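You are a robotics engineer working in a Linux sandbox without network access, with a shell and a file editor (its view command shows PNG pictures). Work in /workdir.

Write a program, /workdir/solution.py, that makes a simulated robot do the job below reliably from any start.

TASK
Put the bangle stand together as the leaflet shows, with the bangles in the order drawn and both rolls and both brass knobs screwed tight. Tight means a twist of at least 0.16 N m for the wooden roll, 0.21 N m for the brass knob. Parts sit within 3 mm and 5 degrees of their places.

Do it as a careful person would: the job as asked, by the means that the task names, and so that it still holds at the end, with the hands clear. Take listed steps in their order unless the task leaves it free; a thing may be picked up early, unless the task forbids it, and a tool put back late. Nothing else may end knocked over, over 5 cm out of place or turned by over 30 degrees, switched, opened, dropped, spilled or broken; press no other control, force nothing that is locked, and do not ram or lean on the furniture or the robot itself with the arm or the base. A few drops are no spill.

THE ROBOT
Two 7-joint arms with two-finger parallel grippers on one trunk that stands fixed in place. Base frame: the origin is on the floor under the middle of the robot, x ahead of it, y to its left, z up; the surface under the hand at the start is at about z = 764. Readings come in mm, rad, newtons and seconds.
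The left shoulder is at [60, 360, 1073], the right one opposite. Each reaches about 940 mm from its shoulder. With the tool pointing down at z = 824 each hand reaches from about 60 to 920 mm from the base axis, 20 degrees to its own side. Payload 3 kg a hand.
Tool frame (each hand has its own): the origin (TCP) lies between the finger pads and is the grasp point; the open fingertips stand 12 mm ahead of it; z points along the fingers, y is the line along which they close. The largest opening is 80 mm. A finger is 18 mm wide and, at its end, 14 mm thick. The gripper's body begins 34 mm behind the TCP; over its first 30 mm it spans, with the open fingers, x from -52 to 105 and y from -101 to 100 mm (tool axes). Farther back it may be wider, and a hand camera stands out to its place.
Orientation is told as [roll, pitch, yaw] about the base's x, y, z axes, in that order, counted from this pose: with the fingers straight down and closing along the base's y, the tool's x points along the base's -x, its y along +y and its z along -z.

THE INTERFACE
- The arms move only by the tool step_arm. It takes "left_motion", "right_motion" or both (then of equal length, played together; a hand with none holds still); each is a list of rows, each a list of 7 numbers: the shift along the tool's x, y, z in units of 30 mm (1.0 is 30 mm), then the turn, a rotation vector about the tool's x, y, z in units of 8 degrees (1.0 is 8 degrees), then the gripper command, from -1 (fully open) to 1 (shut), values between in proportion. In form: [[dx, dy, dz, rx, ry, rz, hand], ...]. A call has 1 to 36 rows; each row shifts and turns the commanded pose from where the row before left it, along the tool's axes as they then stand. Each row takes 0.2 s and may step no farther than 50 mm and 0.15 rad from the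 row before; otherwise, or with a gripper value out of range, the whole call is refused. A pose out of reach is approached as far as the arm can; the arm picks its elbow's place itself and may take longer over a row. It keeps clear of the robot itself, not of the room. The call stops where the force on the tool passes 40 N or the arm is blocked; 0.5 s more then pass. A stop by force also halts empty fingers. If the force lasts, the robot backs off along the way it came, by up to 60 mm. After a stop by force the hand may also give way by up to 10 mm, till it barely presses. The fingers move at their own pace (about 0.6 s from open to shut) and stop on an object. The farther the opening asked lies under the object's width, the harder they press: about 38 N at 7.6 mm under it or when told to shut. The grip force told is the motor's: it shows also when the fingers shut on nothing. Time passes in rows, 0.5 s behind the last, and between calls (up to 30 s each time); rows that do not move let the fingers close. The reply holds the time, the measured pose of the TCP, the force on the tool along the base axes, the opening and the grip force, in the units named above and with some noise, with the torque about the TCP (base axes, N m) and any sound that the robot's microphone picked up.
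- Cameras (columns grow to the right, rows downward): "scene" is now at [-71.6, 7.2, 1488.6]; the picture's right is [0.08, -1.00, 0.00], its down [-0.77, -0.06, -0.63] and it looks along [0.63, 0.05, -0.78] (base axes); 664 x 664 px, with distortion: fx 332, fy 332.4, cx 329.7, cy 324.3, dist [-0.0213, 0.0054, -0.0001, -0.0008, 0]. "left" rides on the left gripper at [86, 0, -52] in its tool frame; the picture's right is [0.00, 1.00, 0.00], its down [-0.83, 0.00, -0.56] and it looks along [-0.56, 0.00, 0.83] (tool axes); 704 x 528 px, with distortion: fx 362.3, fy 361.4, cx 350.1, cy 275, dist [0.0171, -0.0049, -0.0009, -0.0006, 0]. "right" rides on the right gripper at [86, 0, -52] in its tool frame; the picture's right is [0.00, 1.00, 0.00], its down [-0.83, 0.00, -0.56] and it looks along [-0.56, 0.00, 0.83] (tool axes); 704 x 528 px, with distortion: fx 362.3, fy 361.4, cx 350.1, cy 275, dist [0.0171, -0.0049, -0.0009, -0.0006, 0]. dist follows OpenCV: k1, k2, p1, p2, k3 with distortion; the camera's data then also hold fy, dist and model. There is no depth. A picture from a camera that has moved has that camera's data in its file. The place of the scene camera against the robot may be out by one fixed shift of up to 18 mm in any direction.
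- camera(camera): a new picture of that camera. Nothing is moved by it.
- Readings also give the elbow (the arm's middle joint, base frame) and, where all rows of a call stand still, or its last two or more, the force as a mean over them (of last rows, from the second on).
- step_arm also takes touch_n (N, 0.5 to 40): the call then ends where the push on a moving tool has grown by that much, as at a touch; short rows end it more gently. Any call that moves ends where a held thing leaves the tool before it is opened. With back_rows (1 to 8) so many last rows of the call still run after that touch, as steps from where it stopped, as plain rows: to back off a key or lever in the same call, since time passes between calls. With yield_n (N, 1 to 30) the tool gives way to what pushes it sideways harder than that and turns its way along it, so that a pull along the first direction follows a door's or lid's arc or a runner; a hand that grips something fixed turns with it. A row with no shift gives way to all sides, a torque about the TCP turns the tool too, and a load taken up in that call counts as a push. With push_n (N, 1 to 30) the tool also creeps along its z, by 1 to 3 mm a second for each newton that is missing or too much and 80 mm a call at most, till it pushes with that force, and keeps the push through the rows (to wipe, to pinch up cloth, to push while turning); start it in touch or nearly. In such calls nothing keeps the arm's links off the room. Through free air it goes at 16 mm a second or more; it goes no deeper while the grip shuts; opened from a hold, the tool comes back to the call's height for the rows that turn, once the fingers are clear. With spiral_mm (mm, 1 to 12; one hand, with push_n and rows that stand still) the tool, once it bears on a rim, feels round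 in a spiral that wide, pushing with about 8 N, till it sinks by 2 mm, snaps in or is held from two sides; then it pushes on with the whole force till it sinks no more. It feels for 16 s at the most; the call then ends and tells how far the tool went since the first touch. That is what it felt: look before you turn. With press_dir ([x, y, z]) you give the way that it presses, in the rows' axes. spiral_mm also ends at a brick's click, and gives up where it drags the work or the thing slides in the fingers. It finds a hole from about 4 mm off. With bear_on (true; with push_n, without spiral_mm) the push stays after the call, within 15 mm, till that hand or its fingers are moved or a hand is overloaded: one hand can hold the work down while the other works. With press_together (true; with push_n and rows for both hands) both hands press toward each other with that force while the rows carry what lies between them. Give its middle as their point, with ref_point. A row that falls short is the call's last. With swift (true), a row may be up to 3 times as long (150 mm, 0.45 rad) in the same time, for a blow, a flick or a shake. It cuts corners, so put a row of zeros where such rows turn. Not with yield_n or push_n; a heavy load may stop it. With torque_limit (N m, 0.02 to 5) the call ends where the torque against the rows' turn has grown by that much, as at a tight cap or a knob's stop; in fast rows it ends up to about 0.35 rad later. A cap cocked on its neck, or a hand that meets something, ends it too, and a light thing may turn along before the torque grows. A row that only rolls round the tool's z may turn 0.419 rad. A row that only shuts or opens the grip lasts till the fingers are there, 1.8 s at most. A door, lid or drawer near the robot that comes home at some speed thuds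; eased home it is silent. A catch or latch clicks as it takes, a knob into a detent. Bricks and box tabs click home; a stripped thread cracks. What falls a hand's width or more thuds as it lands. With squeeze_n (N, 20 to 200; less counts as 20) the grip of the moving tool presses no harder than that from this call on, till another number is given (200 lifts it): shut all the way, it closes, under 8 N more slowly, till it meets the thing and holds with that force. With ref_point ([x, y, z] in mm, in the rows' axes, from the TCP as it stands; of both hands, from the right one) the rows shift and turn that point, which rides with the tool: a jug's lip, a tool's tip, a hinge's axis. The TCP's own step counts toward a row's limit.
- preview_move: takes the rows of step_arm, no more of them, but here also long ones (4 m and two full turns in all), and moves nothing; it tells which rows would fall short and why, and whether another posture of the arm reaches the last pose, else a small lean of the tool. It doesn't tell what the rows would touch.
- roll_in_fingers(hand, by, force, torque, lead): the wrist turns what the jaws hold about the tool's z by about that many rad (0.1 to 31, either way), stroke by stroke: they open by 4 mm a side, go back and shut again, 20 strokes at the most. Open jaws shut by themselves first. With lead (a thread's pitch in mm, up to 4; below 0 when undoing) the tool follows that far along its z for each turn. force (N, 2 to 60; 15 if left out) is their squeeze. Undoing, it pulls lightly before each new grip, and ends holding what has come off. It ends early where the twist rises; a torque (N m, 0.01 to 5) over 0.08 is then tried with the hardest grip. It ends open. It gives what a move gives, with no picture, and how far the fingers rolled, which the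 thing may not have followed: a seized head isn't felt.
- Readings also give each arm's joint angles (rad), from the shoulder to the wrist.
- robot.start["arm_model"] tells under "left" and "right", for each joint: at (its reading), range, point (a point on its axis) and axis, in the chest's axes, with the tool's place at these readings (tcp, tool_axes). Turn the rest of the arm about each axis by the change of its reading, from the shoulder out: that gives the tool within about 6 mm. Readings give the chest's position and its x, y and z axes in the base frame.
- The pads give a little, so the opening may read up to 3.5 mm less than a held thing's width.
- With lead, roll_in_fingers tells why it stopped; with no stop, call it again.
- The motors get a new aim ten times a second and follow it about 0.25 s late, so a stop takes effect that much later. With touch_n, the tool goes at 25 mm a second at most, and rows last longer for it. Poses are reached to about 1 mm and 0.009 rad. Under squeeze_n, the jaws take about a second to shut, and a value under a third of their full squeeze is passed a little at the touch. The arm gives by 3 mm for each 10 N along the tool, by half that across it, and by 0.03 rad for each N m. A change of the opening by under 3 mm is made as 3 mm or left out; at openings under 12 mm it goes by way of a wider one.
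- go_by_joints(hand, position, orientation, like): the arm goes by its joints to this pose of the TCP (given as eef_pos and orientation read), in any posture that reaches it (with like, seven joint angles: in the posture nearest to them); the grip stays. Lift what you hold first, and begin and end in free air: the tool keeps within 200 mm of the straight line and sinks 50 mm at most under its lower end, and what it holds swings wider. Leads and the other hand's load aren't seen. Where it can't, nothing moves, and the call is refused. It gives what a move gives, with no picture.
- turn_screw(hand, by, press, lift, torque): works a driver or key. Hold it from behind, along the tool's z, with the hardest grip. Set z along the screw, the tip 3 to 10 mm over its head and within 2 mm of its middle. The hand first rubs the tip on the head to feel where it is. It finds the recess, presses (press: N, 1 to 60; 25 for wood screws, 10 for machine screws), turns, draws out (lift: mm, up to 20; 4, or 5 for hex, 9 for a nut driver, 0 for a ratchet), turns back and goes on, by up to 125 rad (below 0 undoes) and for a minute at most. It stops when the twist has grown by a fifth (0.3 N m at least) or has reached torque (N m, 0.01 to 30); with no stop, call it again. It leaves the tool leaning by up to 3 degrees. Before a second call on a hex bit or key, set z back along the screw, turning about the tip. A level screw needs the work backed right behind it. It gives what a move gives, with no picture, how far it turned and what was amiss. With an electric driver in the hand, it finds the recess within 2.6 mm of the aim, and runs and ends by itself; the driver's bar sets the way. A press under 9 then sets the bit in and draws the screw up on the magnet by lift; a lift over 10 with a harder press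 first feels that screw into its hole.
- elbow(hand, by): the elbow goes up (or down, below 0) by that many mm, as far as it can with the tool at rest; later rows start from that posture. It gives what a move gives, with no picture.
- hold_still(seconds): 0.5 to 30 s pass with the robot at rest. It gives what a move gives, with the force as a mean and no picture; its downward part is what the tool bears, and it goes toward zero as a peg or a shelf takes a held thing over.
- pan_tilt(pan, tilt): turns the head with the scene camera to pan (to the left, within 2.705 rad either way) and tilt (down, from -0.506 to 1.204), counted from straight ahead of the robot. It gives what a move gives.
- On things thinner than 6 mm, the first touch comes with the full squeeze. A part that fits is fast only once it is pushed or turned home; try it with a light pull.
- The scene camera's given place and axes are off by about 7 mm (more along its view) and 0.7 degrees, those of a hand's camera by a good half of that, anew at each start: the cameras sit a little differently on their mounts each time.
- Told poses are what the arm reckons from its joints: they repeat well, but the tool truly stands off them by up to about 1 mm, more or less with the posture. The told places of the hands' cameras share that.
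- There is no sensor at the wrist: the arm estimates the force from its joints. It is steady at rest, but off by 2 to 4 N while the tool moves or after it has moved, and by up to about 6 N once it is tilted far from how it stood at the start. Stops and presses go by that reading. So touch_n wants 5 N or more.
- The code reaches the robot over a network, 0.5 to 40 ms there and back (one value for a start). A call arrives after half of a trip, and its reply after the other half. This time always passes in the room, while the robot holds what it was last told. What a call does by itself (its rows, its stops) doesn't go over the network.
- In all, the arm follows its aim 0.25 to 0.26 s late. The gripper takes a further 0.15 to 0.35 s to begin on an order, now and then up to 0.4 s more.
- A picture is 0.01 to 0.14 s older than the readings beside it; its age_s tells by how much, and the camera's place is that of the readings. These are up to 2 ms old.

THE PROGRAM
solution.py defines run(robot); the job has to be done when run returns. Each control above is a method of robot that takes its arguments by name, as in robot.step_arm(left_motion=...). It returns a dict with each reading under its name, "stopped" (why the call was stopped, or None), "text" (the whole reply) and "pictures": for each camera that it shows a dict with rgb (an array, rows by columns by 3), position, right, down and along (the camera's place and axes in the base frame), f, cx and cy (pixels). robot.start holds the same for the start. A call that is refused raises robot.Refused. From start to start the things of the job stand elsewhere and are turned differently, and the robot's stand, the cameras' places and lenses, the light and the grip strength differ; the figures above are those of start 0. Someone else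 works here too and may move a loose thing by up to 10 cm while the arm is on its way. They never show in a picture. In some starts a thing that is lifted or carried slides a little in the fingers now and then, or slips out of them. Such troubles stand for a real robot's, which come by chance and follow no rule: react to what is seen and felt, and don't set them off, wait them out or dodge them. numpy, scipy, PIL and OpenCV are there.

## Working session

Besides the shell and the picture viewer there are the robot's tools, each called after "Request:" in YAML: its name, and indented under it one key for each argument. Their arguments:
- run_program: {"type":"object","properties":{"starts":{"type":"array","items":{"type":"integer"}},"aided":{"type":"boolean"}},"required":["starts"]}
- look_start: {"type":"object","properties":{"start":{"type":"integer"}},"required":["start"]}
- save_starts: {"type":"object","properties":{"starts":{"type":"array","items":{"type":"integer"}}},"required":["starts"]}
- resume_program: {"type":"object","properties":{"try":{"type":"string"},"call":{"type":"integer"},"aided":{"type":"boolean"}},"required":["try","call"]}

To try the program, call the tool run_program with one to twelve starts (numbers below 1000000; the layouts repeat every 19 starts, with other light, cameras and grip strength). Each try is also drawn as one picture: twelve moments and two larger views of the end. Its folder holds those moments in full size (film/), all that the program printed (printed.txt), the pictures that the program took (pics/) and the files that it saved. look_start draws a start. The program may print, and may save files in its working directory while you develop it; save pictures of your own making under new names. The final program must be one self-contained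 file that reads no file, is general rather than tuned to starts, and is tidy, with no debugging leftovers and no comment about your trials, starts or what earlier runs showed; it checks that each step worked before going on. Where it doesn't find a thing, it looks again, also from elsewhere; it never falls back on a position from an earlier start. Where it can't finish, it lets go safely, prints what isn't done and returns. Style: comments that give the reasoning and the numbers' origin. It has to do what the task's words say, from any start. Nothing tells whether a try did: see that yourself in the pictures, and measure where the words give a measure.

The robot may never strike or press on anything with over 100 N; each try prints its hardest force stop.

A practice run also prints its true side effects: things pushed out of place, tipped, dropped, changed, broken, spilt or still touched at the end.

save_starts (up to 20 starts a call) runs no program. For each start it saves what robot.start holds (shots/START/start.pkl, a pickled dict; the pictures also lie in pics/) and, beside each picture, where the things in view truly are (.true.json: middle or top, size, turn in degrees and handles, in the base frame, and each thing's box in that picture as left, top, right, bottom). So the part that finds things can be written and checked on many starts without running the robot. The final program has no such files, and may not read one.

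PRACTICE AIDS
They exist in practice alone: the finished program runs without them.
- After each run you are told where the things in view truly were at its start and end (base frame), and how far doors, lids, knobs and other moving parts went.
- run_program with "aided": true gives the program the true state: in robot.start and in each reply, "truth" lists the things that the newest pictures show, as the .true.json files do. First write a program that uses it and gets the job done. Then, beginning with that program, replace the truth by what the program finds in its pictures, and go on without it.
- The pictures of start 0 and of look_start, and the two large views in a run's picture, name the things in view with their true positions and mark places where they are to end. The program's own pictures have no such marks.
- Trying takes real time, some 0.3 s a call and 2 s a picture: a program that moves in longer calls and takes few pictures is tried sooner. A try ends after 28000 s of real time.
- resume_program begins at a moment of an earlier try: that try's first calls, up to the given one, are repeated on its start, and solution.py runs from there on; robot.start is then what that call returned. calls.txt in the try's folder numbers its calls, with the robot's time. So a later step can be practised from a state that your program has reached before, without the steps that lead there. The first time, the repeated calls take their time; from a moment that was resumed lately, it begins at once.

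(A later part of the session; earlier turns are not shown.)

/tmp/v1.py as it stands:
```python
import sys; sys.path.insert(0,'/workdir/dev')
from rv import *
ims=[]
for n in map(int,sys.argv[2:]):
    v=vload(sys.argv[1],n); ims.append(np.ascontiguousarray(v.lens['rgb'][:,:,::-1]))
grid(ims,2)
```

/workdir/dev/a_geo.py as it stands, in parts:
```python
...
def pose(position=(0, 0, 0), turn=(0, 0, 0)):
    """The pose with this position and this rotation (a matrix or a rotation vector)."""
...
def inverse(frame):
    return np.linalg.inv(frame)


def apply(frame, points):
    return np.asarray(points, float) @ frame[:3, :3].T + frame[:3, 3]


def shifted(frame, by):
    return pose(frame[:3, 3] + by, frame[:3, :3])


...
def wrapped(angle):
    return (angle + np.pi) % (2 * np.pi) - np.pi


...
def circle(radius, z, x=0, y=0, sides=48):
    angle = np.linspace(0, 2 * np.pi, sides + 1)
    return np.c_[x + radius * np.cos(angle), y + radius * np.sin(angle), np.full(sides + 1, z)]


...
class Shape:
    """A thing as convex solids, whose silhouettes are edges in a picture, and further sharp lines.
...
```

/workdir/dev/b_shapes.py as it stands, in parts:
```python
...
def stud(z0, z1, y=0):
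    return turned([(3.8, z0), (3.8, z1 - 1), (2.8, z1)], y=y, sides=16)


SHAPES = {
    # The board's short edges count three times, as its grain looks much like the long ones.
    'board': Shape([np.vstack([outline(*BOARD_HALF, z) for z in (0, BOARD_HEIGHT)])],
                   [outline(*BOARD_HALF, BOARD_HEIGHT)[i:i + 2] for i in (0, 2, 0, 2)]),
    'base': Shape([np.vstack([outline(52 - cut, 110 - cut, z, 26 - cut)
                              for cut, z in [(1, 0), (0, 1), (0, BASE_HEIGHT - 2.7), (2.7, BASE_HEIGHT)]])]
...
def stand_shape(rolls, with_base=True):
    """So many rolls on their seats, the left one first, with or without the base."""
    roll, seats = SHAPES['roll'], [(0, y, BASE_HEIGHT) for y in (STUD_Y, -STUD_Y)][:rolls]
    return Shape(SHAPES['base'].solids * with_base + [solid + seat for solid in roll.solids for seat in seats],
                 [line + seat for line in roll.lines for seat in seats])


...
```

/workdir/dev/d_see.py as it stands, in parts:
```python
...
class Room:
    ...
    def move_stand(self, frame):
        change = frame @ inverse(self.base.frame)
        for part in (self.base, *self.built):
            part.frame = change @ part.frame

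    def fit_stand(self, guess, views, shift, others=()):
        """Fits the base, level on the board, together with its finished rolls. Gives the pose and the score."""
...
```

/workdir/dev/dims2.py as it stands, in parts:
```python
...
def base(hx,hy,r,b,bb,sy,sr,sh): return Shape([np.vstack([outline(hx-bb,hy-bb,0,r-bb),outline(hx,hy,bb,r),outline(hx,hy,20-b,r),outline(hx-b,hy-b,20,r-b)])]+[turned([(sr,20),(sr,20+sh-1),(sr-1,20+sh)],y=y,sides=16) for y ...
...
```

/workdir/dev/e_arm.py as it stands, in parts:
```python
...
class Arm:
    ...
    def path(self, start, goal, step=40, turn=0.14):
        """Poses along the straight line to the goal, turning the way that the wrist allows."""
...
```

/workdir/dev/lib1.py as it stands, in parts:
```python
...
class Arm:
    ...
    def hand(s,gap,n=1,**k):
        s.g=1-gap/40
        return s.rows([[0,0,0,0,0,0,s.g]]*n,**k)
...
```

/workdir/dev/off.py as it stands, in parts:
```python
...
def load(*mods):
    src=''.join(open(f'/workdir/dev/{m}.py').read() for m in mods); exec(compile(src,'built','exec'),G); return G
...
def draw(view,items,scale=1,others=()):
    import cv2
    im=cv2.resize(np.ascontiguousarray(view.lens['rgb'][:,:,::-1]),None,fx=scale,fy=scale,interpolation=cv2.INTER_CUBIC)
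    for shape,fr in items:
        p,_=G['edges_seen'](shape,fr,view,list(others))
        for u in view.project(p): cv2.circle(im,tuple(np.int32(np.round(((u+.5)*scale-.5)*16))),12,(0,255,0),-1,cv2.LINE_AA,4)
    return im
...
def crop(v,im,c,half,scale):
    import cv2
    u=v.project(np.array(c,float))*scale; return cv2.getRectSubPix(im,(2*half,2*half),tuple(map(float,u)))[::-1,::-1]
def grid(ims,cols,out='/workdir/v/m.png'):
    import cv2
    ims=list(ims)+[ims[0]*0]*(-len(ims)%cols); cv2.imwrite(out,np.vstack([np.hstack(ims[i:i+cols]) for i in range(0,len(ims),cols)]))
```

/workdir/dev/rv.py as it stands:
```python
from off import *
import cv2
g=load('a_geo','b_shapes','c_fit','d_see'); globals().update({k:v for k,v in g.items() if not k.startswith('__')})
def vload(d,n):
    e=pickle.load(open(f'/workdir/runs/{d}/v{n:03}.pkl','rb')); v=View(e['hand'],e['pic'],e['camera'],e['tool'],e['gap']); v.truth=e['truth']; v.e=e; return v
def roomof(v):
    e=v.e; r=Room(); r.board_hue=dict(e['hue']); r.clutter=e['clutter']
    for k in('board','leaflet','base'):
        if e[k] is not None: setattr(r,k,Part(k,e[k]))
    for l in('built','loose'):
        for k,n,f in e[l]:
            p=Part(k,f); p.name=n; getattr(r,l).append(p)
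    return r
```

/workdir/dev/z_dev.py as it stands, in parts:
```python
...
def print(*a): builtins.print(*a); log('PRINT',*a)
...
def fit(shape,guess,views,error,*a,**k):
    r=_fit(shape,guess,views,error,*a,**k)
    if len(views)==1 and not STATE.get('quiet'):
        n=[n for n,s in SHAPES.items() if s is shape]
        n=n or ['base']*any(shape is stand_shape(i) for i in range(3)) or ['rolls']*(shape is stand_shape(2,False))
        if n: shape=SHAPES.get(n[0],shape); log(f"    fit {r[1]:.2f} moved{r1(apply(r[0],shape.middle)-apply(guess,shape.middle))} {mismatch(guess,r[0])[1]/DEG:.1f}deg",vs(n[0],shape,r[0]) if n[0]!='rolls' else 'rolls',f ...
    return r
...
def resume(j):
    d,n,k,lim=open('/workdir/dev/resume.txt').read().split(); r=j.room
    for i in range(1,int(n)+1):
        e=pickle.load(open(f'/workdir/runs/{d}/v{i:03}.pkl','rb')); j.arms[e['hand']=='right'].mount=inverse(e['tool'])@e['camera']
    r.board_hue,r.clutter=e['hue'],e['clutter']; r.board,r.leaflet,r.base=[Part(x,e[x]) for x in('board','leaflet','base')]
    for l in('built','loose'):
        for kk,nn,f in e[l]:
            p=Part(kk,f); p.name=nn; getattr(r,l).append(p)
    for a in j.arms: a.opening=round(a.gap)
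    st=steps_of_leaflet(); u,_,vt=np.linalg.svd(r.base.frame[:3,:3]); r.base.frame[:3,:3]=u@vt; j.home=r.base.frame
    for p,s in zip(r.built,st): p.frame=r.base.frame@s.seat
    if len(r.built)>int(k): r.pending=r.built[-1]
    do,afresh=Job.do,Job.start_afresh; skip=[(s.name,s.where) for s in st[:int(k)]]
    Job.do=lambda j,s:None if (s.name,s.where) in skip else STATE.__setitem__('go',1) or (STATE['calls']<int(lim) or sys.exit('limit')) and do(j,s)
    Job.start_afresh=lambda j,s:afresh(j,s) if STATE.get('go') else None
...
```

View /workdir/v/m.png

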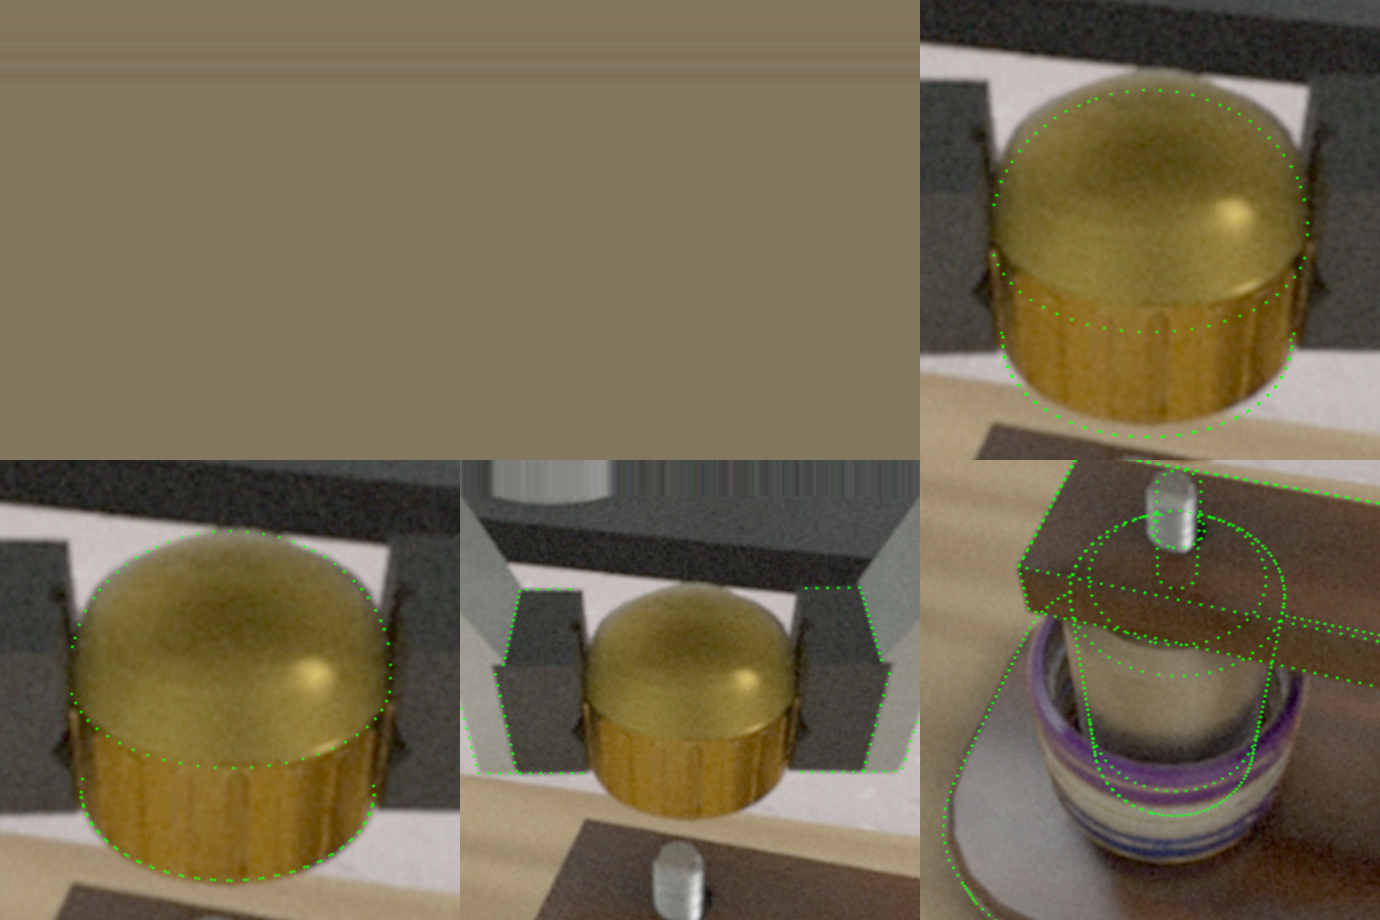

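```bash
cd /workdir; export OMP_NUM_THREADS=1; grep -E "look [0-9]+ r|fit .* knob@|SETDOWN|held " runs/014_start26/log.txt | awk -F'[][ ]' '$2>=405' | grep -A2 "look" | grep -v "^--" | cut -c1-150 | head -90
```

```text
[410 1003]   look 44 r[709.9, -318.7, 867.3] sw[0.0, 0.0] roll-0.84
[410 1003]     fit 0.70 moved[4.1, -1.5, -0.2] 0.5deg knob@[713.5, -321.3, 783.4] lean0.0 err[3.5, -0.3, 0.4] tilt0 yaw-89.0 
[410 1003]     fit 0.33 moved[-6.2, -0.6, -0.3] 0.0deg knob@[707.4, -321.9, 782.8] lean180.0 err[-2.6, -0.9, -0.2] tilt0 yaw-89.0 
[419 1019]   look 45 r[602.4, -138.9, 914.5] sw[-0.0, 0.0] roll2.20
[419 1019]     fit 0.67 moved[-0.1, 0.0, 1.7] 2.1deg knob@[602.3, -138.9, 911.3] lean1.9 err[0.3, -0.9, 1.3] tilt1 yaw105.0 
[419 1019]   held True tcp [-0.2, 0.0, 13.8] tilt2.1
[422 1021]   look 46 r[606.2, -138.4, 914.0] sw[-1.0, 2.0] roll2.22
[422 1021]     fit 0.76 moved[0.4, 0.1, 0.4] 0.5deg knob@[606.3, -138.3, 911.2] lean0.8 err[1.3, -1.3, 2.2] tilt3 yaw106.0 
[422 1021]   held True tcp [0.2, 0.1, 13.4] tilt1.6
[431 1028]   look 47 r[606.8, -139.0, 912.8] sw[-1.0, 2.0] roll2.21
[431 1028]     fit 0.62 moved[-0.1, -0.0, -0.1] 0.9deg knob@[606.9, -138.9, 910.0] lean1.3 err[0.9, -0.9, 2.0] tilt4 yaw102.0 
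[431 1028]   held True tcp [0.1, 0.1, 13.5] tilt0.9
[433 1030]   look 48 r[606.9, -139.0, 912.8] sw[-1.0, 2.0] roll2.21
[433 1030]     fit 0.63 moved[-0.1, -0.0, -0.0] 0.3deg knob@[606.9, -138.9, 909.9] lean1.5 err[0.9, -0.9, 1.9] tilt4 yaw102.0 
[433 1030]   held True tcp [0.0, 0.1, 13.5] tilt1.1
[437 1039]   look 49 r[714.0, -320.1, 819.1] sw[-0.0, 0.0] roll-0.84
[437 1039]     fit 0.77 moved[0.9, -0.0, -0.9] 0.5deg knob@[714.8, -320.2, 815.4] lean1.5 err[3.8, -0.2, 1.4] tilt2 yaw-91.0 
[437 1039]   held True tcp [-0.9, 0.2, 14.4] tilt1.6
[455 1063]   look 52 r[572.6, -287.6, 1080.7] sw[0.0, 34.0] roll-0.82
[459 1066]   look 53 r[700.6, -243.7, 1080.6] sw[0.0, 12.0] roll-0.92
[467 1095]   look 54 r[708.7, -321.9, 868.5] sw[-0.0, 0.0] roll-0.87
[467 1095]     fit 0.72 moved[5.0, 2.0, -0.2] 0.0deg knob@[713.6, -321.5, 783.4] lean0.0 err[3.6, -0.5, 0.4] tilt0 yaw-89.0 
[467 1095]     fit 0.32 moved[-4.2, -0.0, -0.4] 0.4deg knob@[709.4, -321.5, 782.8] lean179.9 err[-0.6, -0.5, -0.2] tilt0 yaw-89.0 
[477 1112]   look 55 r[596.1, -147.9, 914.4] sw[-0.0, -0.0] roll2.23
[477 1112]     fit 0.65 moved[-0.3, -0.0, 1.5] 1.9deg knob@[595.8, -148.0, 911.0] lean2.2 err[0.8, -1.0, 1.0] tilt1 yaw107.0 
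[477 1112]   held True tcp [-0.5, 0.0, 14.0] tilt1.9
[487 1120]   look 56 r[595.0, -144.6, 913.7] sw[-0.0, 2.0] roll2.23
[487 1120]     fit 0.79 moved[0.5, 0.2, 0.7] 0.2deg knob@[595.1, -144.5, 911.1] lean0.2 err[1.1, -0.5, 2.1] tilt2 yaw107.0 
[487 1120]   held True tcp [0.1, 0.1, 13.3] tilt2.0
[497 1144]   look 57 r[594.9, -145.4, 913.2] sw[-0.0, 2.0] roll2.24
[497 1144]     fit 0.65 moved[1.3, 0.2, 0.3] 2.1deg knob@[596.3, -145.0, 910.9] lean2.2 err[1.3, -1.0, 1.9] tilt5 yaw113.0 
[497 1144]   held True tcp [1.5, 0.0, 12.9] tilt0.7
[499 1144]   look 58 r[594.9, -145.4, 913.2] sw[-0.0, 2.0] roll2.24
[499 1144]     fit 0.63 moved[-0.1, 0.0, -0.0] 0.4deg knob@[596.2, -145.0, 910.8] lean2.6 err[1.2, -1.0, 1.8] tilt5 yaw113.0 
[499 1144]   held True tcp [1.5, 0.0, 12.9] tilt1.0
[503 1154]   look 59 r[712.0, -321.6, 817.3] sw[0.0, 0.0] roll-0.85
[503 1154]     fit 0.78 moved[0.8, 0.0, -0.9] 0.9deg knob@[711.4, -321.6, 814.1] lean1.3 err[3.4, -0.6, 1.1] tilt2 yaw-81.0 
[503 1154]   held True tcp [0.6, 0.0, 13.9] tilt1.1
[523 1179]   look 62 r[512.7, -340.6, 1078.6] sw[-0.0, 34.0] roll-0.80
[527 1182]   look 63 r[640.0, -295.7, 1080.0] sw[0.0, 12.0] roll-0.87
[535 1208]   look 64 r[706.5, -323.9, 868.6] sw[0.0, -0.0] roll-0.85
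[535 1208]     fit 0.69 moved[4.5, 2.2, -0.2] 0.6deg knob@[710.9, -322.0, 783.4] lean0.0 err[2.9, -1.0, 0.4] tilt0 yaw-81.0 
[535 1208]     fit 0.33 moved[-4.0, -0.1, -0.3] 0.7deg knob@[706.9, -322.1, 782.9] lean180.0 err[-1.1, -1.1, -0.1] tilt0 yaw-81.0 
[544 1225]   look 65 r[587.6, -150.9, 915.5] sw[0.0, -0.0] roll2.18
[544 1225]     fit 0.76 moved[0.4, 0.1, 1.8] 1.6deg knob@[588.0, -150.8, 912.5] lean1.8 err[1.0, -0.8, 1.5] tilt1 yaw112.0 
[544 1225]   held True tcp [0.3, 0.1, 13.7] tilt1.6
[553 1232]   look 66 r[586.6, -149.7, 912.9] sw[-0.0, 1.0] roll2.18
[553 1232]     fit 0.63 moved[0.4, 0.0, -0.3] 1.9deg knob@[587.2, -149.6, 909.6] lean1.6 err[1.2, -0.6, 1.6] tilt3 yaw114.0 
[553 1232]   held True tcp [0.8, 0.0, 13.9] tilt0.3
[556 1234]   look 67 r[584.6, -152.0, 913.5] sw[-0.0, -1.0] roll2.21
[556 1234]     fit 0.58 moved[-0.7, -0.1, -0.7] 1.5deg knob@[584.6, -152.0, 909.5] lean1.8 err[0.6, -1.0, 0.5] tilt2 yaw117.0 
[556 1234]   held True tcp [-0.1, 0.1, 14.6] tilt1.2
[567 1259]   look 68 r[582.3, -152.3, 914.1] sw[0.0, 1.0] roll2.24
[567 1259]     fit 0.70 moved[0.8, 0.2, 0.5] 1.0deg knob@[583.0, -152.0, 910.6] lean1.0 err[1.0, -1.0, 1.6] tilt3 yaw121.0 
[567 1259]   held True tcp [0.8, 0.1, 14.1] tilt0.5
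[569 1260]   look 69 r[582.3, -152.3, 914.1] sw[0.0, 1.0] roll2.24
[569 1260]     fit 0.69 moved[0.1, 0.1, 0.1] 0.5deg knob@[583.1, -152.0, 910.7] lean0.6 err[1.1, -1.0, 1.7] tilt3 yaw121.0 
[569 1260]   held True tcp [0.8, 0.2, 14.0] tilt1.0
[573 1270]   look 70 r[711.2, -321.6, 818.0] sw[-0.0, -0.0] roll-0.86
[573 1270]     fit 0.79 moved[0.6, -0.1, -0.9] 1.3deg knob@[710.9, -321.8, 813.8] lean2.0 err[3.9, 0.2, 0.8] tilt2 yaw-74.0 
[573 1270]   held True tcp [0.1, 0.2, 14.9] tilt2.1
[593 1300]   look 73 r[602.6, -219.5, 1080.3] sw[-0.0, 34.0] roll-0.86
[597 1302]   look 74 r[710.1, -175.5, 1080.1] sw[-0.0, 12.0] roll-0.99
[605 1333]   look 75 r[705.6, -323.4, 868.0] sw[0.0, 0.0] roll-0.82
[605 1333]     fit 0.66 moved[4.4, 1.7, -0.1] 0.4deg knob@[709.1, -322.0, 783.5] lean0.0 err[3.1, -1.0, 0.5] tilt0 yaw-75.0 
[605 1333]     fit 0.35 moved[-3.8, -0.0, -0.1] 0.5deg knob@[705.4, -322.0, 783.2] lean180.0 err[-0.6, -1.0, 0.2] tilt0 yaw-75.0 
[614 1349]   look 76 r[577.4, -155.4, 915.5] sw[-0.0, -0.0] roll2.23
[614 1349]     fit 0.78 moved[0.9, 0.3, 1.6] 1.7deg knob@[578.3, -155.1, 912.2] lean2.1 err[0.3, -1.1, 1.2] tilt1 yaw118.0 
[614 1349]   held True tcp [0.8, 0.0, 13.9] tilt1.7
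[617 1351]   look 77 r[578.8, -153.6, 914.3] sw[-0.0, 1.0] roll2.23
[617 1351]     fit 0.83 moved[0.1, 0.1, 0.1] 0.1deg knob@[579.7, -153.3, 911.1] lean0.4 err[0.7, -0.3, 1.1] tilt2 yaw118.0 
[617 1351]   held True tcp [0.9, 0.1, 13.8] tilt1.6
[628 1360]   look 78 r[580.2, -153.8, 913.5] sw[-0.0, 1.0] roll2.22
[628 1360]     fit 0.76 moved[-1.1, -0.3, 0.2] 1.9deg knob@[580.0, -153.8, 910.6] lean2.3 err[1.0, -0.8, 1.6] tilt0 yaw122.0 
[628 1360]   held True tcp [-0.3, 0.1, 13.6] tilt3.5
[637 1384]   look 79 r[581.8, -151.7, 913.6] sw[-1.0, 3.0] roll2.23
[637 1384]     fit 0.75 moved[-0.5, -0.1, -0.3] 0.2deg knob@[581.0, -151.8, 910.4] lean0.2 err[0.0, -0.8, 1.4] tilt2 yaw123.0 
[637 1384]   held True tcp [-0.8, 0.1, 13.8] tilt3.6
[640 1386]   look 80 r[583.5, -153.6, 913.4] sw[-1.0, 3.0] roll2.23
[640 1386]     fit 0.75 moved[0.1, -0.0, 0.1] 0.4deg knob@[582.9, -153.7, 910.3] lean0.7 err[0.9, -0.7, 1.3] tilt2 yaw123.0 
[640 1386]   held True tcp [-0.7, 0.0, 13.8] tilt4.0
[650 1410]   look 81 r[584.1, -154.6, 912.9] sw[-0.0, 4.0] roll2.18
[650 1410]     fit 0.69 moved[-0.3, -0.0, -0.5] 2.0deg knob@[583.1, -154.7, 909.3] lean2.0 err[1.1, -0.7, 1.3] tilt3 yaw120.0 
[650 1410]   held True tcp [-0.8, 0.1, 14.3] tilt2.0
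[653 1412]   look 82 r[579.6, -154.0, 913.9] sw[-0.0, 2.0] roll2.18
[653 1412]     fit 0.77 moved[0.1, 0.1, 0.2] 0.3deg knob@[578.9, -154.0, 910.4] lean0.5 err[0.9, -1.0, 1.4] tilt2 yaw121.0 
[653 1412]   held True tcp [-0.7, 0.2, 14.2] tilt2.3
[663 1436]   look 83 r[579.0, -151.8, 914.2] sw[0.0, 2.0] roll2.18
[663 1436]     fit 0.71 moved[-0.3, -0.0, -0.1] 0.8deg knob@[578.0, -151.8, 910.6] lean0.8 err[0.0, -0.8, 1.6] tilt1 yaw122.0 
[663 1436]   held True tcp [-1.0, 0.2, 14.2] tilt3.0
```

```bash
cd /workdir; export OMP_NUM_THREADS=1; cat > /tmp/bz.py <<'E'
import pickle,sys,glob,numpy as np,re
d=sys.argv[1]
for n in range(int(sys.argv[2]),int(sys.argv[3])+1):
    try: e=pickle.load(open(f'/workdir/runs/{d}/v{n:03}.pkl','rb'))
    except FileNotFoundError: break
    if e['tool'][2,3]>1000 or e['tool'][2,3]<880: continue
    print(n,e['tool'][:3,3].round(1),' '.join(f"{t['name'][-4:]}{t['centre']}t{t['tilt']}y{t['yaw']}" for t in e['truth'] if t['name'].endswith(('base','knob'))).replace('.0',''))
E
python /tmp/bz.py 014_start26 45 125; awk -F'[][ ]' '$2>=731 && $2<=750 || $2>=797 && $2<=808' runs/014_start26/log.txt | sed -E 's/ q \[[^]]*\]//' | grep -v "fit " | cut -c1-200; python /tmp/v1.py 014_start26 47 68
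```

```text
45 [ 602.4 -138.9  914.5] base[605, -81, 789]t0y-91 knob[606, -23, 882]t0y-38 knob[602, -138, 910]t1y105
46 [ 606.2 -138.4  914. ] base[605, -81, 789]t0y-91 knob[606, -23, 882]t0y-38 knob[605, -137, 909]t3y106
47 [ 606.8 -139.   912.8] base[598, -87, 789]t0y-90 knob[599, -29, 882]t0y-38 knob[606, -138, 908]t4y102
48 [ 606.9 -139.   912.8] base[598, -87, 789]t0y-90 knob[599, -29, 882]t0y-38 knob[606, -138, 908]t4y102
55 [ 596.1 -147.9  914.4] base[598, -87, 789]t0y-90 knob[599, -29, 882]t0y-38 knob[595, -147, 910]t1y107
56 [ 595.  -144.6  913.7] base[598, -87, 789]t0y-90 knob[599, -29, 882]t0y-38 knob[594, -144, 909]t2y107
57 [ 594.9 -145.4  913.2] base[586, -92, 789]t0y-89 knob[585, -34, 882]t0y-36 knob[595, -144, 909]t5y113
58 [ 594.9 -145.4  913.2] base[586, -92, 789]t0y-89 knob[585, -34, 882]t0y-36 knob[595, -144, 909]t5y113
65 [ 587.6 -150.9  915.5] base[586, -92, 789]t0y-89 knob[585, -34, 882]t0y-36 knob[587, -150, 911]t1y112
66 [ 586.6 -149.7  912.9] base[579, -95, 789]t0y-86 knob[574, -37, 882]t0y-33 knob[586, -149, 908]t3y114
67 [ 584.6 -152.   913.5] base[579, -95, 789]t0y-86 knob[574, -37, 882]t0y-33 knob[584, -151, 909]t2y117
68 [ 582.3 -152.3  914.1] base[570, -97, 789]t0y-81 knob[560, -39, 882]t0y-28 knob[582, -151, 909]t3y121
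69 [ 582.3 -152.3  914.1] base[570, -97, 789]t0y-81 knob[560, -39, 882]t0y-28 knob[582, -151, 909]t3y121
76 [ 577.4 -155.4  915.5] base[570, -97, 789]t0y-81 knob[560, -39, 882]t0y-28 knob[578, -154, 911]t1y118
77 [ 578.8 -153.6  914.3] base[570, -97, 789]t0y-81 knob[560, -39, 882]t0y-28 knob[579, -153, 910]t2y118
78 [ 580.2 -153.8  913.5] base[571, -95, 789]t0y-81 knob[562, -38, 882]t0y-27 knob[579, -153, 909]t0y122
79 [ 581.8 -151.7  913.6] base[571, -98, 789]t0y-80 knob[562, -40, 882]t0y-27 knob[581, -151, 909]t2y123
80 [ 583.5 -153.6  913.4] base[571, -98, 789]t0y-80 knob[562, -40, 882]t0y-27 knob[582, -153, 909]t2y123
81 [ 584.1 -154.6  912.9] base[566, -98, 789]t0y-79 knob[554, -41, 882]t0y-25 knob[582, -154, 908]t3y120
82 [ 579.6 -154.   913.9] base[566, -98, 789]t0y-79 knob[554, -41, 882]t0y-25 knob[578, -153, 909]t2y121
83 [ 579.  -151.8  914.2] base[563, -96, 789]t0y-76 knob[549, -40, 882]t0y-23 knob[578, -151, 909]t1y122
90 [ 575.4 -153.9  914.3] base[563, -96, 789]t0y-76 knob[549, -40, 882]t0y-23 knob[575, -153, 910]t1y127
91 [ 578.2 -152.8  913.4] base[563, -96, 789]t0y-76 knob[549, -40, 882]t0y-23 knob[578, -152, 909]t2y127
92 [ 578.7 -152.6  912.9] base[564, -101, 789]t0y-75 knob[550, -44, 882]t0y-22 knob[578, -152, 908]t2y126
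93 [ 581.4 -156.4  914.2] base[564, -101, 789]t0y-75 knob[550, -44, 882]t0y-22 knob[581, -155, 909]t2y128
94 [ 580.1 -156.9  914.3] base[562, -99, 789]t0y-75 knob[547, -43, 882]t0y-21 knob[579, -156, 909]t2y123
95 [ 579.9 -154.6  914.9] base[560, -99, 809]t1y-72 knob[543, -44, 902]t1y-19 knob[579, -154, 909]t1y123
96 [ 579.9 -154.6  914.9] base[559, -99, 809]t1y-72 knob[543, -44, 902]t1y-19 knob[579, -154, 909]t1y123
103 [ 602.1 -192.9  915.6] base[622, -135, 789]t0y-110 knob[642, -81, 882]t0y-56 knob[602, -192, 910]t1y123
104 [ 604.9 -190.6  917.2] base[622, -135, 789]t0y-110 knob[642, -81, 882]t0y-56 knob[604, -190, 911]t3y122
105 [ 603.9 -190.6  914.7] base[614, -139, 789]t0y-110 knob[634, -84, 882]t0y-56 knob[603, -190, 909]t4y122
106 [ 603.9 -190.7  914.7] base[614, -139, 789]t0y-110 knob[634, -84, 882]t0y-56 knob[603, -190, 909]t4y122
113 [ 593.6 -195.5  915.6] base[614, -139, 789]t0y-110 knob[634, -84, 882]t0y-56 knob[593, -194, 910]t1y129
114 [ 598.5 -193.7  915.6] base[614, -139, 789]t0y-110 knob[634, -84, 882]t0y-56 knob[598, -193, 910]t2y129
115 [ 596.2 -194.2  914.7] base[609, -141, 789]t0y-110 knob[628, -87, 882]t0y-56 knob[595, -193, 909]t3y127
116 [ 591.8 -196.7  914.4] base[609, -141, 789]t0y-110 knob[628, -87, 882]t0y-56 knob[591, -196, 909]t2y129
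117 [ 592.7 -196.1  913.5] base[610, -147, 789]t0y-112 knob[631, -93, 882]t0y-58 knob[592, -196, 908]t3y122
118 [ 590.8 -201.4  913.5] base[610, -147, 789]t0y-112 knob[631, -93, 882]t0y-58 knob[590, -201, 908]t3y120
119 [ 593.  -201.6  915.2] base[606, -150, 789]t0y-112 knob[627, -97, 882]t0y-58 knob[592, -201, 910]t2y124
120 [ 587.5 -205.2  913.6] base[606, -150, 789]t0y-112 knob[627, -97, 882]t0y-58 knob[587, -204, 908]t2y124
121 [ 585.  -202.9  913.8] base[600, -150, 789]t0y-110 knob[620, -96, 882]t0y-56 knob[584, -202, 908]t2y123
[731 1534]    . r 4 5s {'touch_n': 8} [580.4, -156.9, 894.2] F [-1.0, -2.8, 0.8] Tz 0.02 g 26.0 37.8 stopped in row 3 (right hand): the force on the tool changed by as much as was asked; the commanded
[731 1534]  CAMEDOWN 9.2 xy [0.1, 0.2] knob@[580.6, -156.8, 890.7] lean0.4 err[0.6, -0.8, 1.7] tilt0 yaw127.0
[732 1536]    . r 4 5s {'push_n': 10} [580.5, -156.9, 894.2] F [-2.5, -4.4, 8.1] Tz 0.02 g 26.0 38.2  
[733 1552]    . r 4 92s {'push_n': 10, 'spiral_mm': 3} [580.1, -153.8, 894.5] F [-1.1, -3.3, 9.9] Tz 0.01 g 26.0 38.4  ['the right tool went since the first touch: [-0.5, 2.9, 0.2]']
[734 1553]    . r 1 5s  [580.6, -153.7, 909.9] F [1.4, -0.8, -0.9] Tz -0.02 g 25.8 37.5  
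[735 1554]    . r 1 2s  [579.5, -153.4, 914.8] F [0.3, 0.7, -0.3] Tz -0.09 g 25.8 38.0  
[736 1554]    . r 1 2s  [579.7, -156.6, 914.4] F [2.1, -0.7, -1.7] Tz -0.07 g 25.8 37.6  
[737 1555]    . r 1 2s  [580.1, -156.9, 914.3] F [1.8, 0.0, -2.2] Tz -0.04 g 25.8 38.2  
[738 1555]   look 94 r[580.1, -156.9, 914.3] sw[-0.0, 3.0] roll2.17
[738 1555]   held True tcp [0.1, 0.0, 14.3] tilt2.9
[739 1556]    . r 1 3s  [579.1, -154.3, 901.4] F [1.0, -0.7, -0.8] Tz 0.19 g 25.8 38.1  
[740 1558]    . r 4 7s {'touch_n': 8} [579.4, -154.1, 894.4] F [1.2, -0.4, 0.7] Tz 0.18 g 25.8 38.1 stopped in row 4 (right hand): the force on the tool changed by as much as was asked; the commanded 
[740 1558]  CAMEDOWN 8.4 xy [0.2, 0.3] knob@[579.5, -154.1, 890.7] lean0.2 err[1.5, -1.1, 1.7] tilt0 yaw123.0
[741 1559]    . r 4 7s {'push_n': 10} [579.3, -154.0, 894.3] F [1.9, -1.8, 9.6] Tz 0.18 g 25.8 38.4  
[742 1576]    . r 4 85s {'push_n': 10, 'spiral_mm': 3} [578.2, -150.3, 894.6] F [-2.8, -3.8, 9.8] Tz -0.04 g 25.8 38.0  ['the right tool went since the first touch: [-1.0, 3.8, 0.1]']
[743 1576]    . r 1 5s  [578.8, -151.4, 909.5] F [0.3, -2.2, -7.2] Tz -0.1 g 25.8 37.6  
[744 1577]    . r 1 4s  [579.0, -149.9, 916.7] F [0.7, -0.9, -5.8] Tz 0.06 g 25.8 37.9  
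[745 1578]    . r 1 5s  [579.4, -153.8, 917.2] F [1.2, 0.0, -7.4] Tz 0.06 g 25.8 37.8  
[746 1579]    . r 1 3s  [580.0, -154.7, 914.9] F [0.5, -0.9, -6.6] Tz 0.14 g 25.8 38.1  
[747 1580]    . r 1 3s  [579.9, -154.6, 914.9] F [0.5, -1.0, -6.5] Tz 0.14 g 25.8 37.8  
[748 1580]   look 95 r[579.9, -154.6, 914.9] sw[0.0, 3.0] roll2.17
[748 1580]   held True tcp [2.1, -0.1, 13.7] tilt2.2
[748 1580] PRINT Trying again, as the stand is not where it was.
[749 1580]    . r 1 4s  [579.9, -154.6, 914.9] F [0.5, -1.0, -6.6] Tz 0.14 g 25.8 37.7  
[750 1580]   look 96 r[579.9, -154.6, 914.9] sw[0.0, 3.0] roll2.17
[750 1580]   held True tcp [2.1, -0.1, 13.7] tilt1.4
[797 1656]    . r 1 3s  [604.4, -192.0, 900.6] F [1.5, -0.9, 1.2] Tz 0.15 g 25.8 37.9  
[798 1657]    . r 1 2s  [604.7, -190.6, 901.5] F [2.0, -2.6, 1.1] Tz 0.13 g 25.8 38.7  
[799 1658]    . r 4 7s {'touch_n': 8} [604.4, -190.6, 894.6] F [0.0, -1.4, 3.1] Tz 0.32 g 25.8 37.9 stopped in row 4 (right hand): the force on the tool changed by as much as was asked; the commanded 
[799 1658]  CAMEDOWN 8.3 xy [-0.1, 0.6] knob@[604.7, -190.6, 890.6] lean0.2 err[0.7, -0.6, 1.6] tilt0 yaw122.0
[800 1660]    . r 4 10s {'push_n': 10} [604.5, -190.6, 894.5] F [-1.1, -2.5, 9.9] Tz 0.34 g 25.8 37.9  
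[801 1661]    . r 1 8s  [605.2, -191.0, 913.1] F [1.0, 0.3, 0.8] Tz -0.07 g 25.8 37.5  
[802 1661]    . r 1 3s  [603.9, -190.7, 914.7] F [1.5, 0.9, -0.3] Tz -0.1 g 25.8 37.9  
[803 1662]    . r 1 2s  [603.9, -190.7, 914.7] F [1.4, 0.8, -0.3] Tz -0.1 g 25.8 38.3  
[804 1663]    . r 1 2s  [603.9, -190.6, 914.7] F [1.5, 0.9, -0.4] Tz -0.1 g 25.8 38.2  
[805 1663]   look 105 r[603.9, -190.6, 914.7] sw[-0.0, 2.0] roll2.22
[805 1663]   held True tcp [0.5, -0.0, 14.4] tilt0.5
[805 1663] PRINT Trying again, as the stand is not where it was.
[806 1664]    . r 1 3s  [603.9, -190.7, 914.7] F [1.4, 0.8, -0.3] Tz -0.1 g 25.8 38.5  
[807 1664]   look 106 r[603.9, -190.7, 914.7] sw[-0.0, 2.0] roll2.22
[807 1664]   held True tcp [0.4, -0.0, 14.5] tilt0.5
```

```bash
cd /workdir; export OMP_NUM_THREADS=1; cat > /tmp/k1.py <<'E'
import sys; sys.path.insert(0,'/workdir/dev')
from rv import *
K=SHAPES['knob']; BAR=SHAPES['bar']; up=np.array([0,0,86.])
s2=stand_shape(2)
full=Shape(s2.solids+[BAR.solids[0]+up],s2.lines+[BAR.lines[0]+up])
studs=[stud(98,109,y) for y in (58,-58)]
top=Shape([BAR.solids[0]+up]+studs,[BAR.lines[0]+up])
only=Shape(studs)
rng=np.random.default_rng(1)
res={k:[] for k in 'ABCDE'}
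for d,ns in (('013_start26',range(36,38)),('014_start26',range(20,122))):
  for n in ns:
    v=vload(d,n)
    if not v.e['held'] or v.e['held'][0]!='knob' or not 905<v.tool[2,3]<925: continue
    r=roomof(v); tb=[t for t in v.truth if t['name'].endswith('base')][0]
    if tb['centre'][2]>790: continue
    tk=min((t for t in v.truth if 'knob' in t['name']),key=lambda t:np.linalg.norm(np.subtract(t['centre'],v.tool[:3,3])))
    tr=min((t for t in v.truth if 'roll' in t['name']),key=lambda t:np.linalg.norm(np.subtract(t['centre'],v.tool[:3,3])))
    tf=pose([*tb['centre'][:2],773],wrapped(2*np.radians(tb['yaw']+90))/2*Z)
    side=np.sign(apply(inverse(tf),v.tool[:3,3])[1])
    kf,ks=fit(K,v.tool@v.e['held'][1],[v],(2.5,.4,2.5,.3,1,.3),v.tool)
    kerr=apply(kf,K.middle)-tk['centre']
    g=shifted(tf,np.r_[rng.normal(size=2)*2.5+kerr[:2],0]); r.move_stand(g)
    held=[(K,kf,1.5)]; occ=held+[(p.shape,p.frame,1) for p in r.built if p.kind in('bangle','knob')]
    out=f"{d[:3]} {n} {v.hand[0]} kerr{kerr.round(1)}"
    def rel(k,fr,sc):
        global out
        e=apply(fr,(0,58*side,109))-[*tr['centre'][:2],882]-kerr; e=v.tool[:3,:3].T@e; res[k].append(e); out+=f" {k}{sc:.2f}{e.round(1)}"
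    rel('A',*r.fit_stand(g,[v],3.5,held))
    b,sc=fit(full,g,[v],(3.5,3.5,1.5,.15,.15,3.5),others=occ); rel('B',b,sc)
    c,sc=fit(top,b,[v],(1.5,1.5,1,.1,.1,1),others=occ); rel('C',c,sc)
    c2,sc=fit(top,g,[v],(3.5,3.5,1.5,.1,.1,3.5),others=occ); rel('D',c2,sc)
    print(out,flush=True)
for k,e in res.items():
    if e: print(k,np.mean(e,0).round(1),np.std(e,0).round(1))
E
python /tmp/k1.py
```

```text
013 36 l kerr[ 0.4  0.7 -1.3] A0.78[ 0.7 -0.2 -0.2] B0.71[ 0.1 -1.1  0.5] C0.80[-0.1 -1.4  0.8] D0.82[-1.  -1.   1.4]
013 37 l kerr[ 0.   1.1 -2. ] A0.74[ 1.  -0.7 -1.1] B0.71[ 0.2 -1.6 -0.3] C0.82[-0.5 -1.6  0.3] D0.82[-0.6 -1.5  0.4]
014 32 l kerr[ 0.5  0.5 -1.6] A0.67[ 0.6 -0.1 -0.2] B0.77[-0.6  0.6  1.6] C0.81[-0.4  1.   1.2] D0.81[-0.3  0.9  1. ]
014 33 l kerr[ 0.7  0.7 -1.7] A0.67[ 0.9  0.  -0.5] B0.76[-0.4  0.9  1.5] C0.82[-0.3  1.3  1.3] D0.81[0.  1.  0.9]
014 45 r kerr[ 0.1 -1.   1.3] A0.41[4.5 0.1 1.9] B0.62[-0.1 -1.1  1.8] C0.78[-0.3 -1.   2. ] D0.78[-0.3 -1.   1.9]
014 46 r kerr[ 1.4 -1.3  2.3] A0.46[-0.   0.3  2.2] B0.59[-1.9 -1.4  3.4] C0.78[-1.9 -1.4  3.3] D0.78[-1.7 -1.4  3.1]
014 47 r kerr[ 1.  -0.9  2.1] A0.44[-5.3 -1.3  2.7] B0.56[-1.5 -0.5  2.8] C0.77[-2.  -0.4  3.2] D0.77[-2.1 -0.3  3.3]
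014 48 r kerr[ 0.9 -1.   1.9] A0.40[4.  0.5 1.8] B0.56[-1.2 -0.5  2.7] C0.77[-1.7 -0.4  3.1] D0.77[-1.8 -0.4  3.2]
014 55 r kerr[ 0.6 -1.1  0.9] A0.45[3.1 0.7 1. ] B0.61[-0.5 -0.7  1.5] C0.77[-0.8 -0.6  1.7] D0.77[-0.8 -0.6  1.7]
014 56 r kerr[ 1.1 -0.5  2. ] A0.45[-3.9 -1.1  2.3] B0.62[-1.4 -0.1  2.9] C0.78[-1.5  0.   3. ] D0.78[-1.4 -0.1  2.8]
014 57 r kerr[ 1.6 -1.   2. ] A0.34[ 3.  -0.4  2.3] B0.58[-2.7 -1.3  3.9] C0.81[-2.5 -1.2  3.6] D0.79[-2.2 -1.3  3.2]
014 58 r kerr[ 1.4 -1.   1.9] A0.36[ 3.1 -0.3  2.3] B0.55[-2.4 -1.3  3.8] C0.80[-2.4 -1.2  3.6] D0.78[-2.  -1.4  3.1]
014 65 r kerr[ 0.8 -0.8  1.3] A0.41[-3.  -2.5  1.3] B0.64[-0.4 -1.1  2.1] C0.78[-0.4 -1.1  2. ] D0.77[-0.4 -1.1  2. ]
014 66 r kerr[ 1.5 -0.4  1.8] A0.37[1.3 0.1 1.3] B0.58[-2.6 -1.   3.3] C0.80[-2.6 -0.9  3.2] D0.81[-2.4 -1.   2.9]
014 67 r kerr[ 0.4 -1.   0.3] A0.43[-0.6 -1.5  0.7] B0.59[-0.8 -1.3  1.5] C0.79[-1.  -1.2  1.6] D0.78[-0.9 -1.2  1.5]
014 68 r kerr[ 1.1 -1.   1.7] A0.44[ 1.3 -1.2  1.1] B0.55[-0.3 -1.2  2.7] C0.78[-0.7 -1.2  3.1] D0.78[-0.7 -1.2  3. ]
014 69 r kerr[ 1.  -1.   1.7] A0.41[ 0.4 -1.1  2.1] B0.58[-0.4 -1.2  2.8] C0.80[-0.7 -1.1  3.1] D0.80[-0.6 -1.1  3. ]
014 76 r kerr[ 0.1 -1.2  1.2] A0.45[ 0.5 -1.4  1.3] B0.64[ 0.6 -1.3  2.6] C0.79[ 0.7 -1.2  2.5] D0.78[ 0.8 -1.3  2.3]
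014 77 r kerr[ 0.7 -0.3  1.1] A0.42[-4.  -0.1  1.5] B0.62[-0.8 -0.6  2.9] C0.79[-0.5 -0.6  2.7] D0.79[-0.3 -0.6  2.3]
014 78 r kerr[ 0.7 -0.9  1.4] A0.43[ 1.2 -0.8  0.9] B0.60[ 0.9 -0.9  2.5] C0.79[ 0.8 -0.9  2.6] D0.78[ 0.8 -0.9  2.6]
014 79 r kerr[ 0.  -0.8  1.4] A0.42[-3.2 -1.8  1.2] B0.61[ 0.4 -0.3  3.4] C0.79[ 0.8 -0.4  3. ] D0.77[ 1.  -0.5  2.6]
014 80 r kerr[ 0.8 -0.7  1.2] A0.44[ 1.  -0.6  1.1] B0.59[-0.1 -0.6  2.8] C0.79[ 0.  -0.6  2.7] D0.78[ 0.2 -0.6  2.4]
014 81 r kerr[ 1.6 -0.6  1.5] A0.47[ 0.4 -1.   0.7] B0.57[-0.8 -1.1  3. ] C0.80[-0.9 -1.   3.1] D0.80[-0.7 -1.1  2.9]
014 82 r kerr[ 0.9 -1.   1.3] A0.47[ 1.9 -0.8  0. ] B0.57[ 0.3 -1.2  2.8] C0.77[ 0.2 -1.1  3. ] D0.78[ 0.2 -1.1  2.9]
014 83 r kerr[-0.1 -0.8  1.5] A0.48[ 2.4 -0.7  0.3] B0.58[ 0.2 -1.   3.4] C0.79[ 0.3 -1.   3.3] D0.78[ 0.5 -1.   2.9]
014 90 r kerr[ 0.7 -0.8  1.2] A0.49[ 1.  -1.   1.2] B0.64[-0.1 -1.2  2.8] C0.78[ 0.1 -1.1  2.6] D0.78[ 0.2 -1.2  2.3]
014 91 r kerr[ 0.7 -0.6  1.5] A0.49[ 1.6 -0.5  0.7] B0.62[-0.4 -0.7  3.2] C0.78[-0.2 -0.6  3. ] D0.77[ 0.  -0.7  2.6]
014 92 r kerr[ 0.8 -0.5  1.3] A0.46[ 1.7 -0.1  0. ] B0.59[-0.6 -0.3  3. ] C0.79[-0.3 -0.3  2.8] D0.78[-0.2 -0.4  2.5]
014 93 r kerr[ 0.6 -1.3  1.6] A0.45[ 2.1 -0.9  0.5] B0.58[ 0.3 -1.2  2.8] C0.79[ 0.1 -1.1  3.1] D0.78[ 0.2 -1.2  2.9]
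014 94 r kerr[ 1.1 -0.9  1.6] A0.41[-4.4 -1.4  1.5] B0.61[-1.5 -1.5  3.8] C0.79[-1.  -1.5  3.3] D0.78[-0.7 -1.6  2.8]
014 103 r kerr[-0.1 -1.   0.9] A0.42[1.7 0.6 0.1] B0.59[ 2.5 -0.3  0.8] C0.77[ 2.3 -0.4  1. ] D0.78[ 2.2 -0.3  1.1]
014 104 r kerr[ 1.3 -0.5  2.3] A0.39[1.5 0.6 1.9] B0.60[ 1.1 -0.1  2.3] C0.78[ 1.  -0.1  2.5] D0.78[ 0.8 -0.1  2.7]
014 105 r kerr[ 1.4 -0.5  2. ] A0.40[1.  0.9 1.8] B0.57[-0.8 -0.3  2.5] C0.78[-0.8 -0.2  2.6] D0.78[-0.7 -0.2  2.5]
014 106 r kerr[ 1.2 -0.7  1.9] A0.41[0.3 0.8 0.5] B0.58[-0.5 -0.3  2.4] C0.78[-0.7 -0.2  2.5] D0.78[-0.5 -0.3  2.4]
014 113 r kerr[ 0.4 -1.6  1.3] A0.36[ 0.4 -0.9  1.5] B0.63[ 0.6 -0.8  2.2] C0.78[ 0.9 -0.8  2. ] D0.79[ 1.  -0.9  1.9]
014 114 r kerr[ 0.8 -0.7  1.7] A0.43[1.2 0.9 1.2] B0.57[ 0.4 -0.2  2.3] C0.78[ 0.4 -0.2  2.3] D0.79[ 0.4 -0.2  2.2]
014 115 r kerr[ 1.8 -1.2  2.2] A0.39[ 1.9 -0.1  2. ] B0.59[ 0.5 -1.1  2.6] C0.77[ 0.2 -1.   2.9] D0.78[ 0.2 -1.   2.9]
014 116 r kerr[ 1.  -0.7  1.7] A0.39[2.8 0.6 1.4] B0.59[ 0.9 -0.2  2.7] C0.78[ 1.2 -0.2  2.5] D0.78[ 1.4 -0.3  2.2]
014 117 r kerr[ 0.8 -0.2  1.8] A0.44[0.9 1.3 1.6] B0.58[1.8 0.  2.3] C0.79[1.6 0.1 2.4] D0.80[1.6 0.1 2.4]
014 118 r kerr[ 0.7 -0.4  1.6] A0.45[1.4 1.  1.4] B0.59[ 2.4 -0.2  1.9] C0.80[ 2.1 -0.1  2.2] D0.80[ 2.  -0.1  2.4]
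014 119 r kerr[ 1.1 -0.6  1.5] A0.42[1.6 1.  1.9] B0.56[-0.3 -0.2  1.9] C0.77[-0.4 -0.2  2. ] D0.77[-0.4 -0.2  2. ]
014 120 r kerr[ 0.7 -1.2  2. ] A0.35[-3.1 -2.6  2. ] B0.60[-0.5 -0.7  3.1] C0.78[-0.1 -0.7  2.9] D0.77[ 0.  -0.8  2.7]
014 121 r kerr[ 1.2 -1.   2.2] A0.43[ 2.6 -0.7  2.2] B0.58[ 0.8 -1.4  2.6] C0.79[ 0.6 -1.3  2.8] D0.79[ 0.6 -1.3  2.7]
A [ 0.6 -0.4  1.2] [2.2 0.9 0.8]
B [-0.2 -0.7  2.5] [1.1 0.6 0.9]
C [-0.3 -0.7  2.5] [1.1 0.6 0.8]
D [-0.2 -0.7  2.4] [1.1 0.6 0.7]
```

```bash
cd /workdir; export OMP_NUM_THREADS=1; cat > /tmp/k2.py <<'E'
import sys; sys.path.insert(0,'/workdir/dev')
from rv import *
K=SHAPES['knob']; BAR=SHAPES['bar']; up=np.array([0,0,86.])
studs=[stud(98,109,y) for y in (58,-58)]
top=Shape([BAR.solids[0]+up]+studs,[BAR.lines[0]+up]+[circle(2.8,109,y=y) for y in (58,-58)])
ims=[]
def bright(im): return np.uint8(255*(im/255.)**0.6)
for d,n in (('013_start26',36),('014_start26',32),('014_start26',45)):
    v=vload(d,n); r=roomof(v); side=np.sign(apply(inverse(r.base.frame),v.tool[:3,3])[1])
    kf,ks=fit(K,v.tool@v.e['held'][1],[v],(2.5,.4,2.5,.3,1,.3),v.tool)
    c,sc=fit(top,r.base.frame,[v],(3.5,3.5,1.5,.1,.1,3.5),others=[(K,kf,1.5)])
    ims.append(crop(v,bright(draw(v,[(top,c),(K,kf)],3)),apply(c,(0,58*side,106)),230,3))
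    ims.append(crop(v,bright(draw(v,[(top,c)],8)),apply(c,(0,58*side,103)),230,8))
grid(ims[::2]+ims[1::2],3)
E
python /tmp/k2.py
```

```text
(no output)
```

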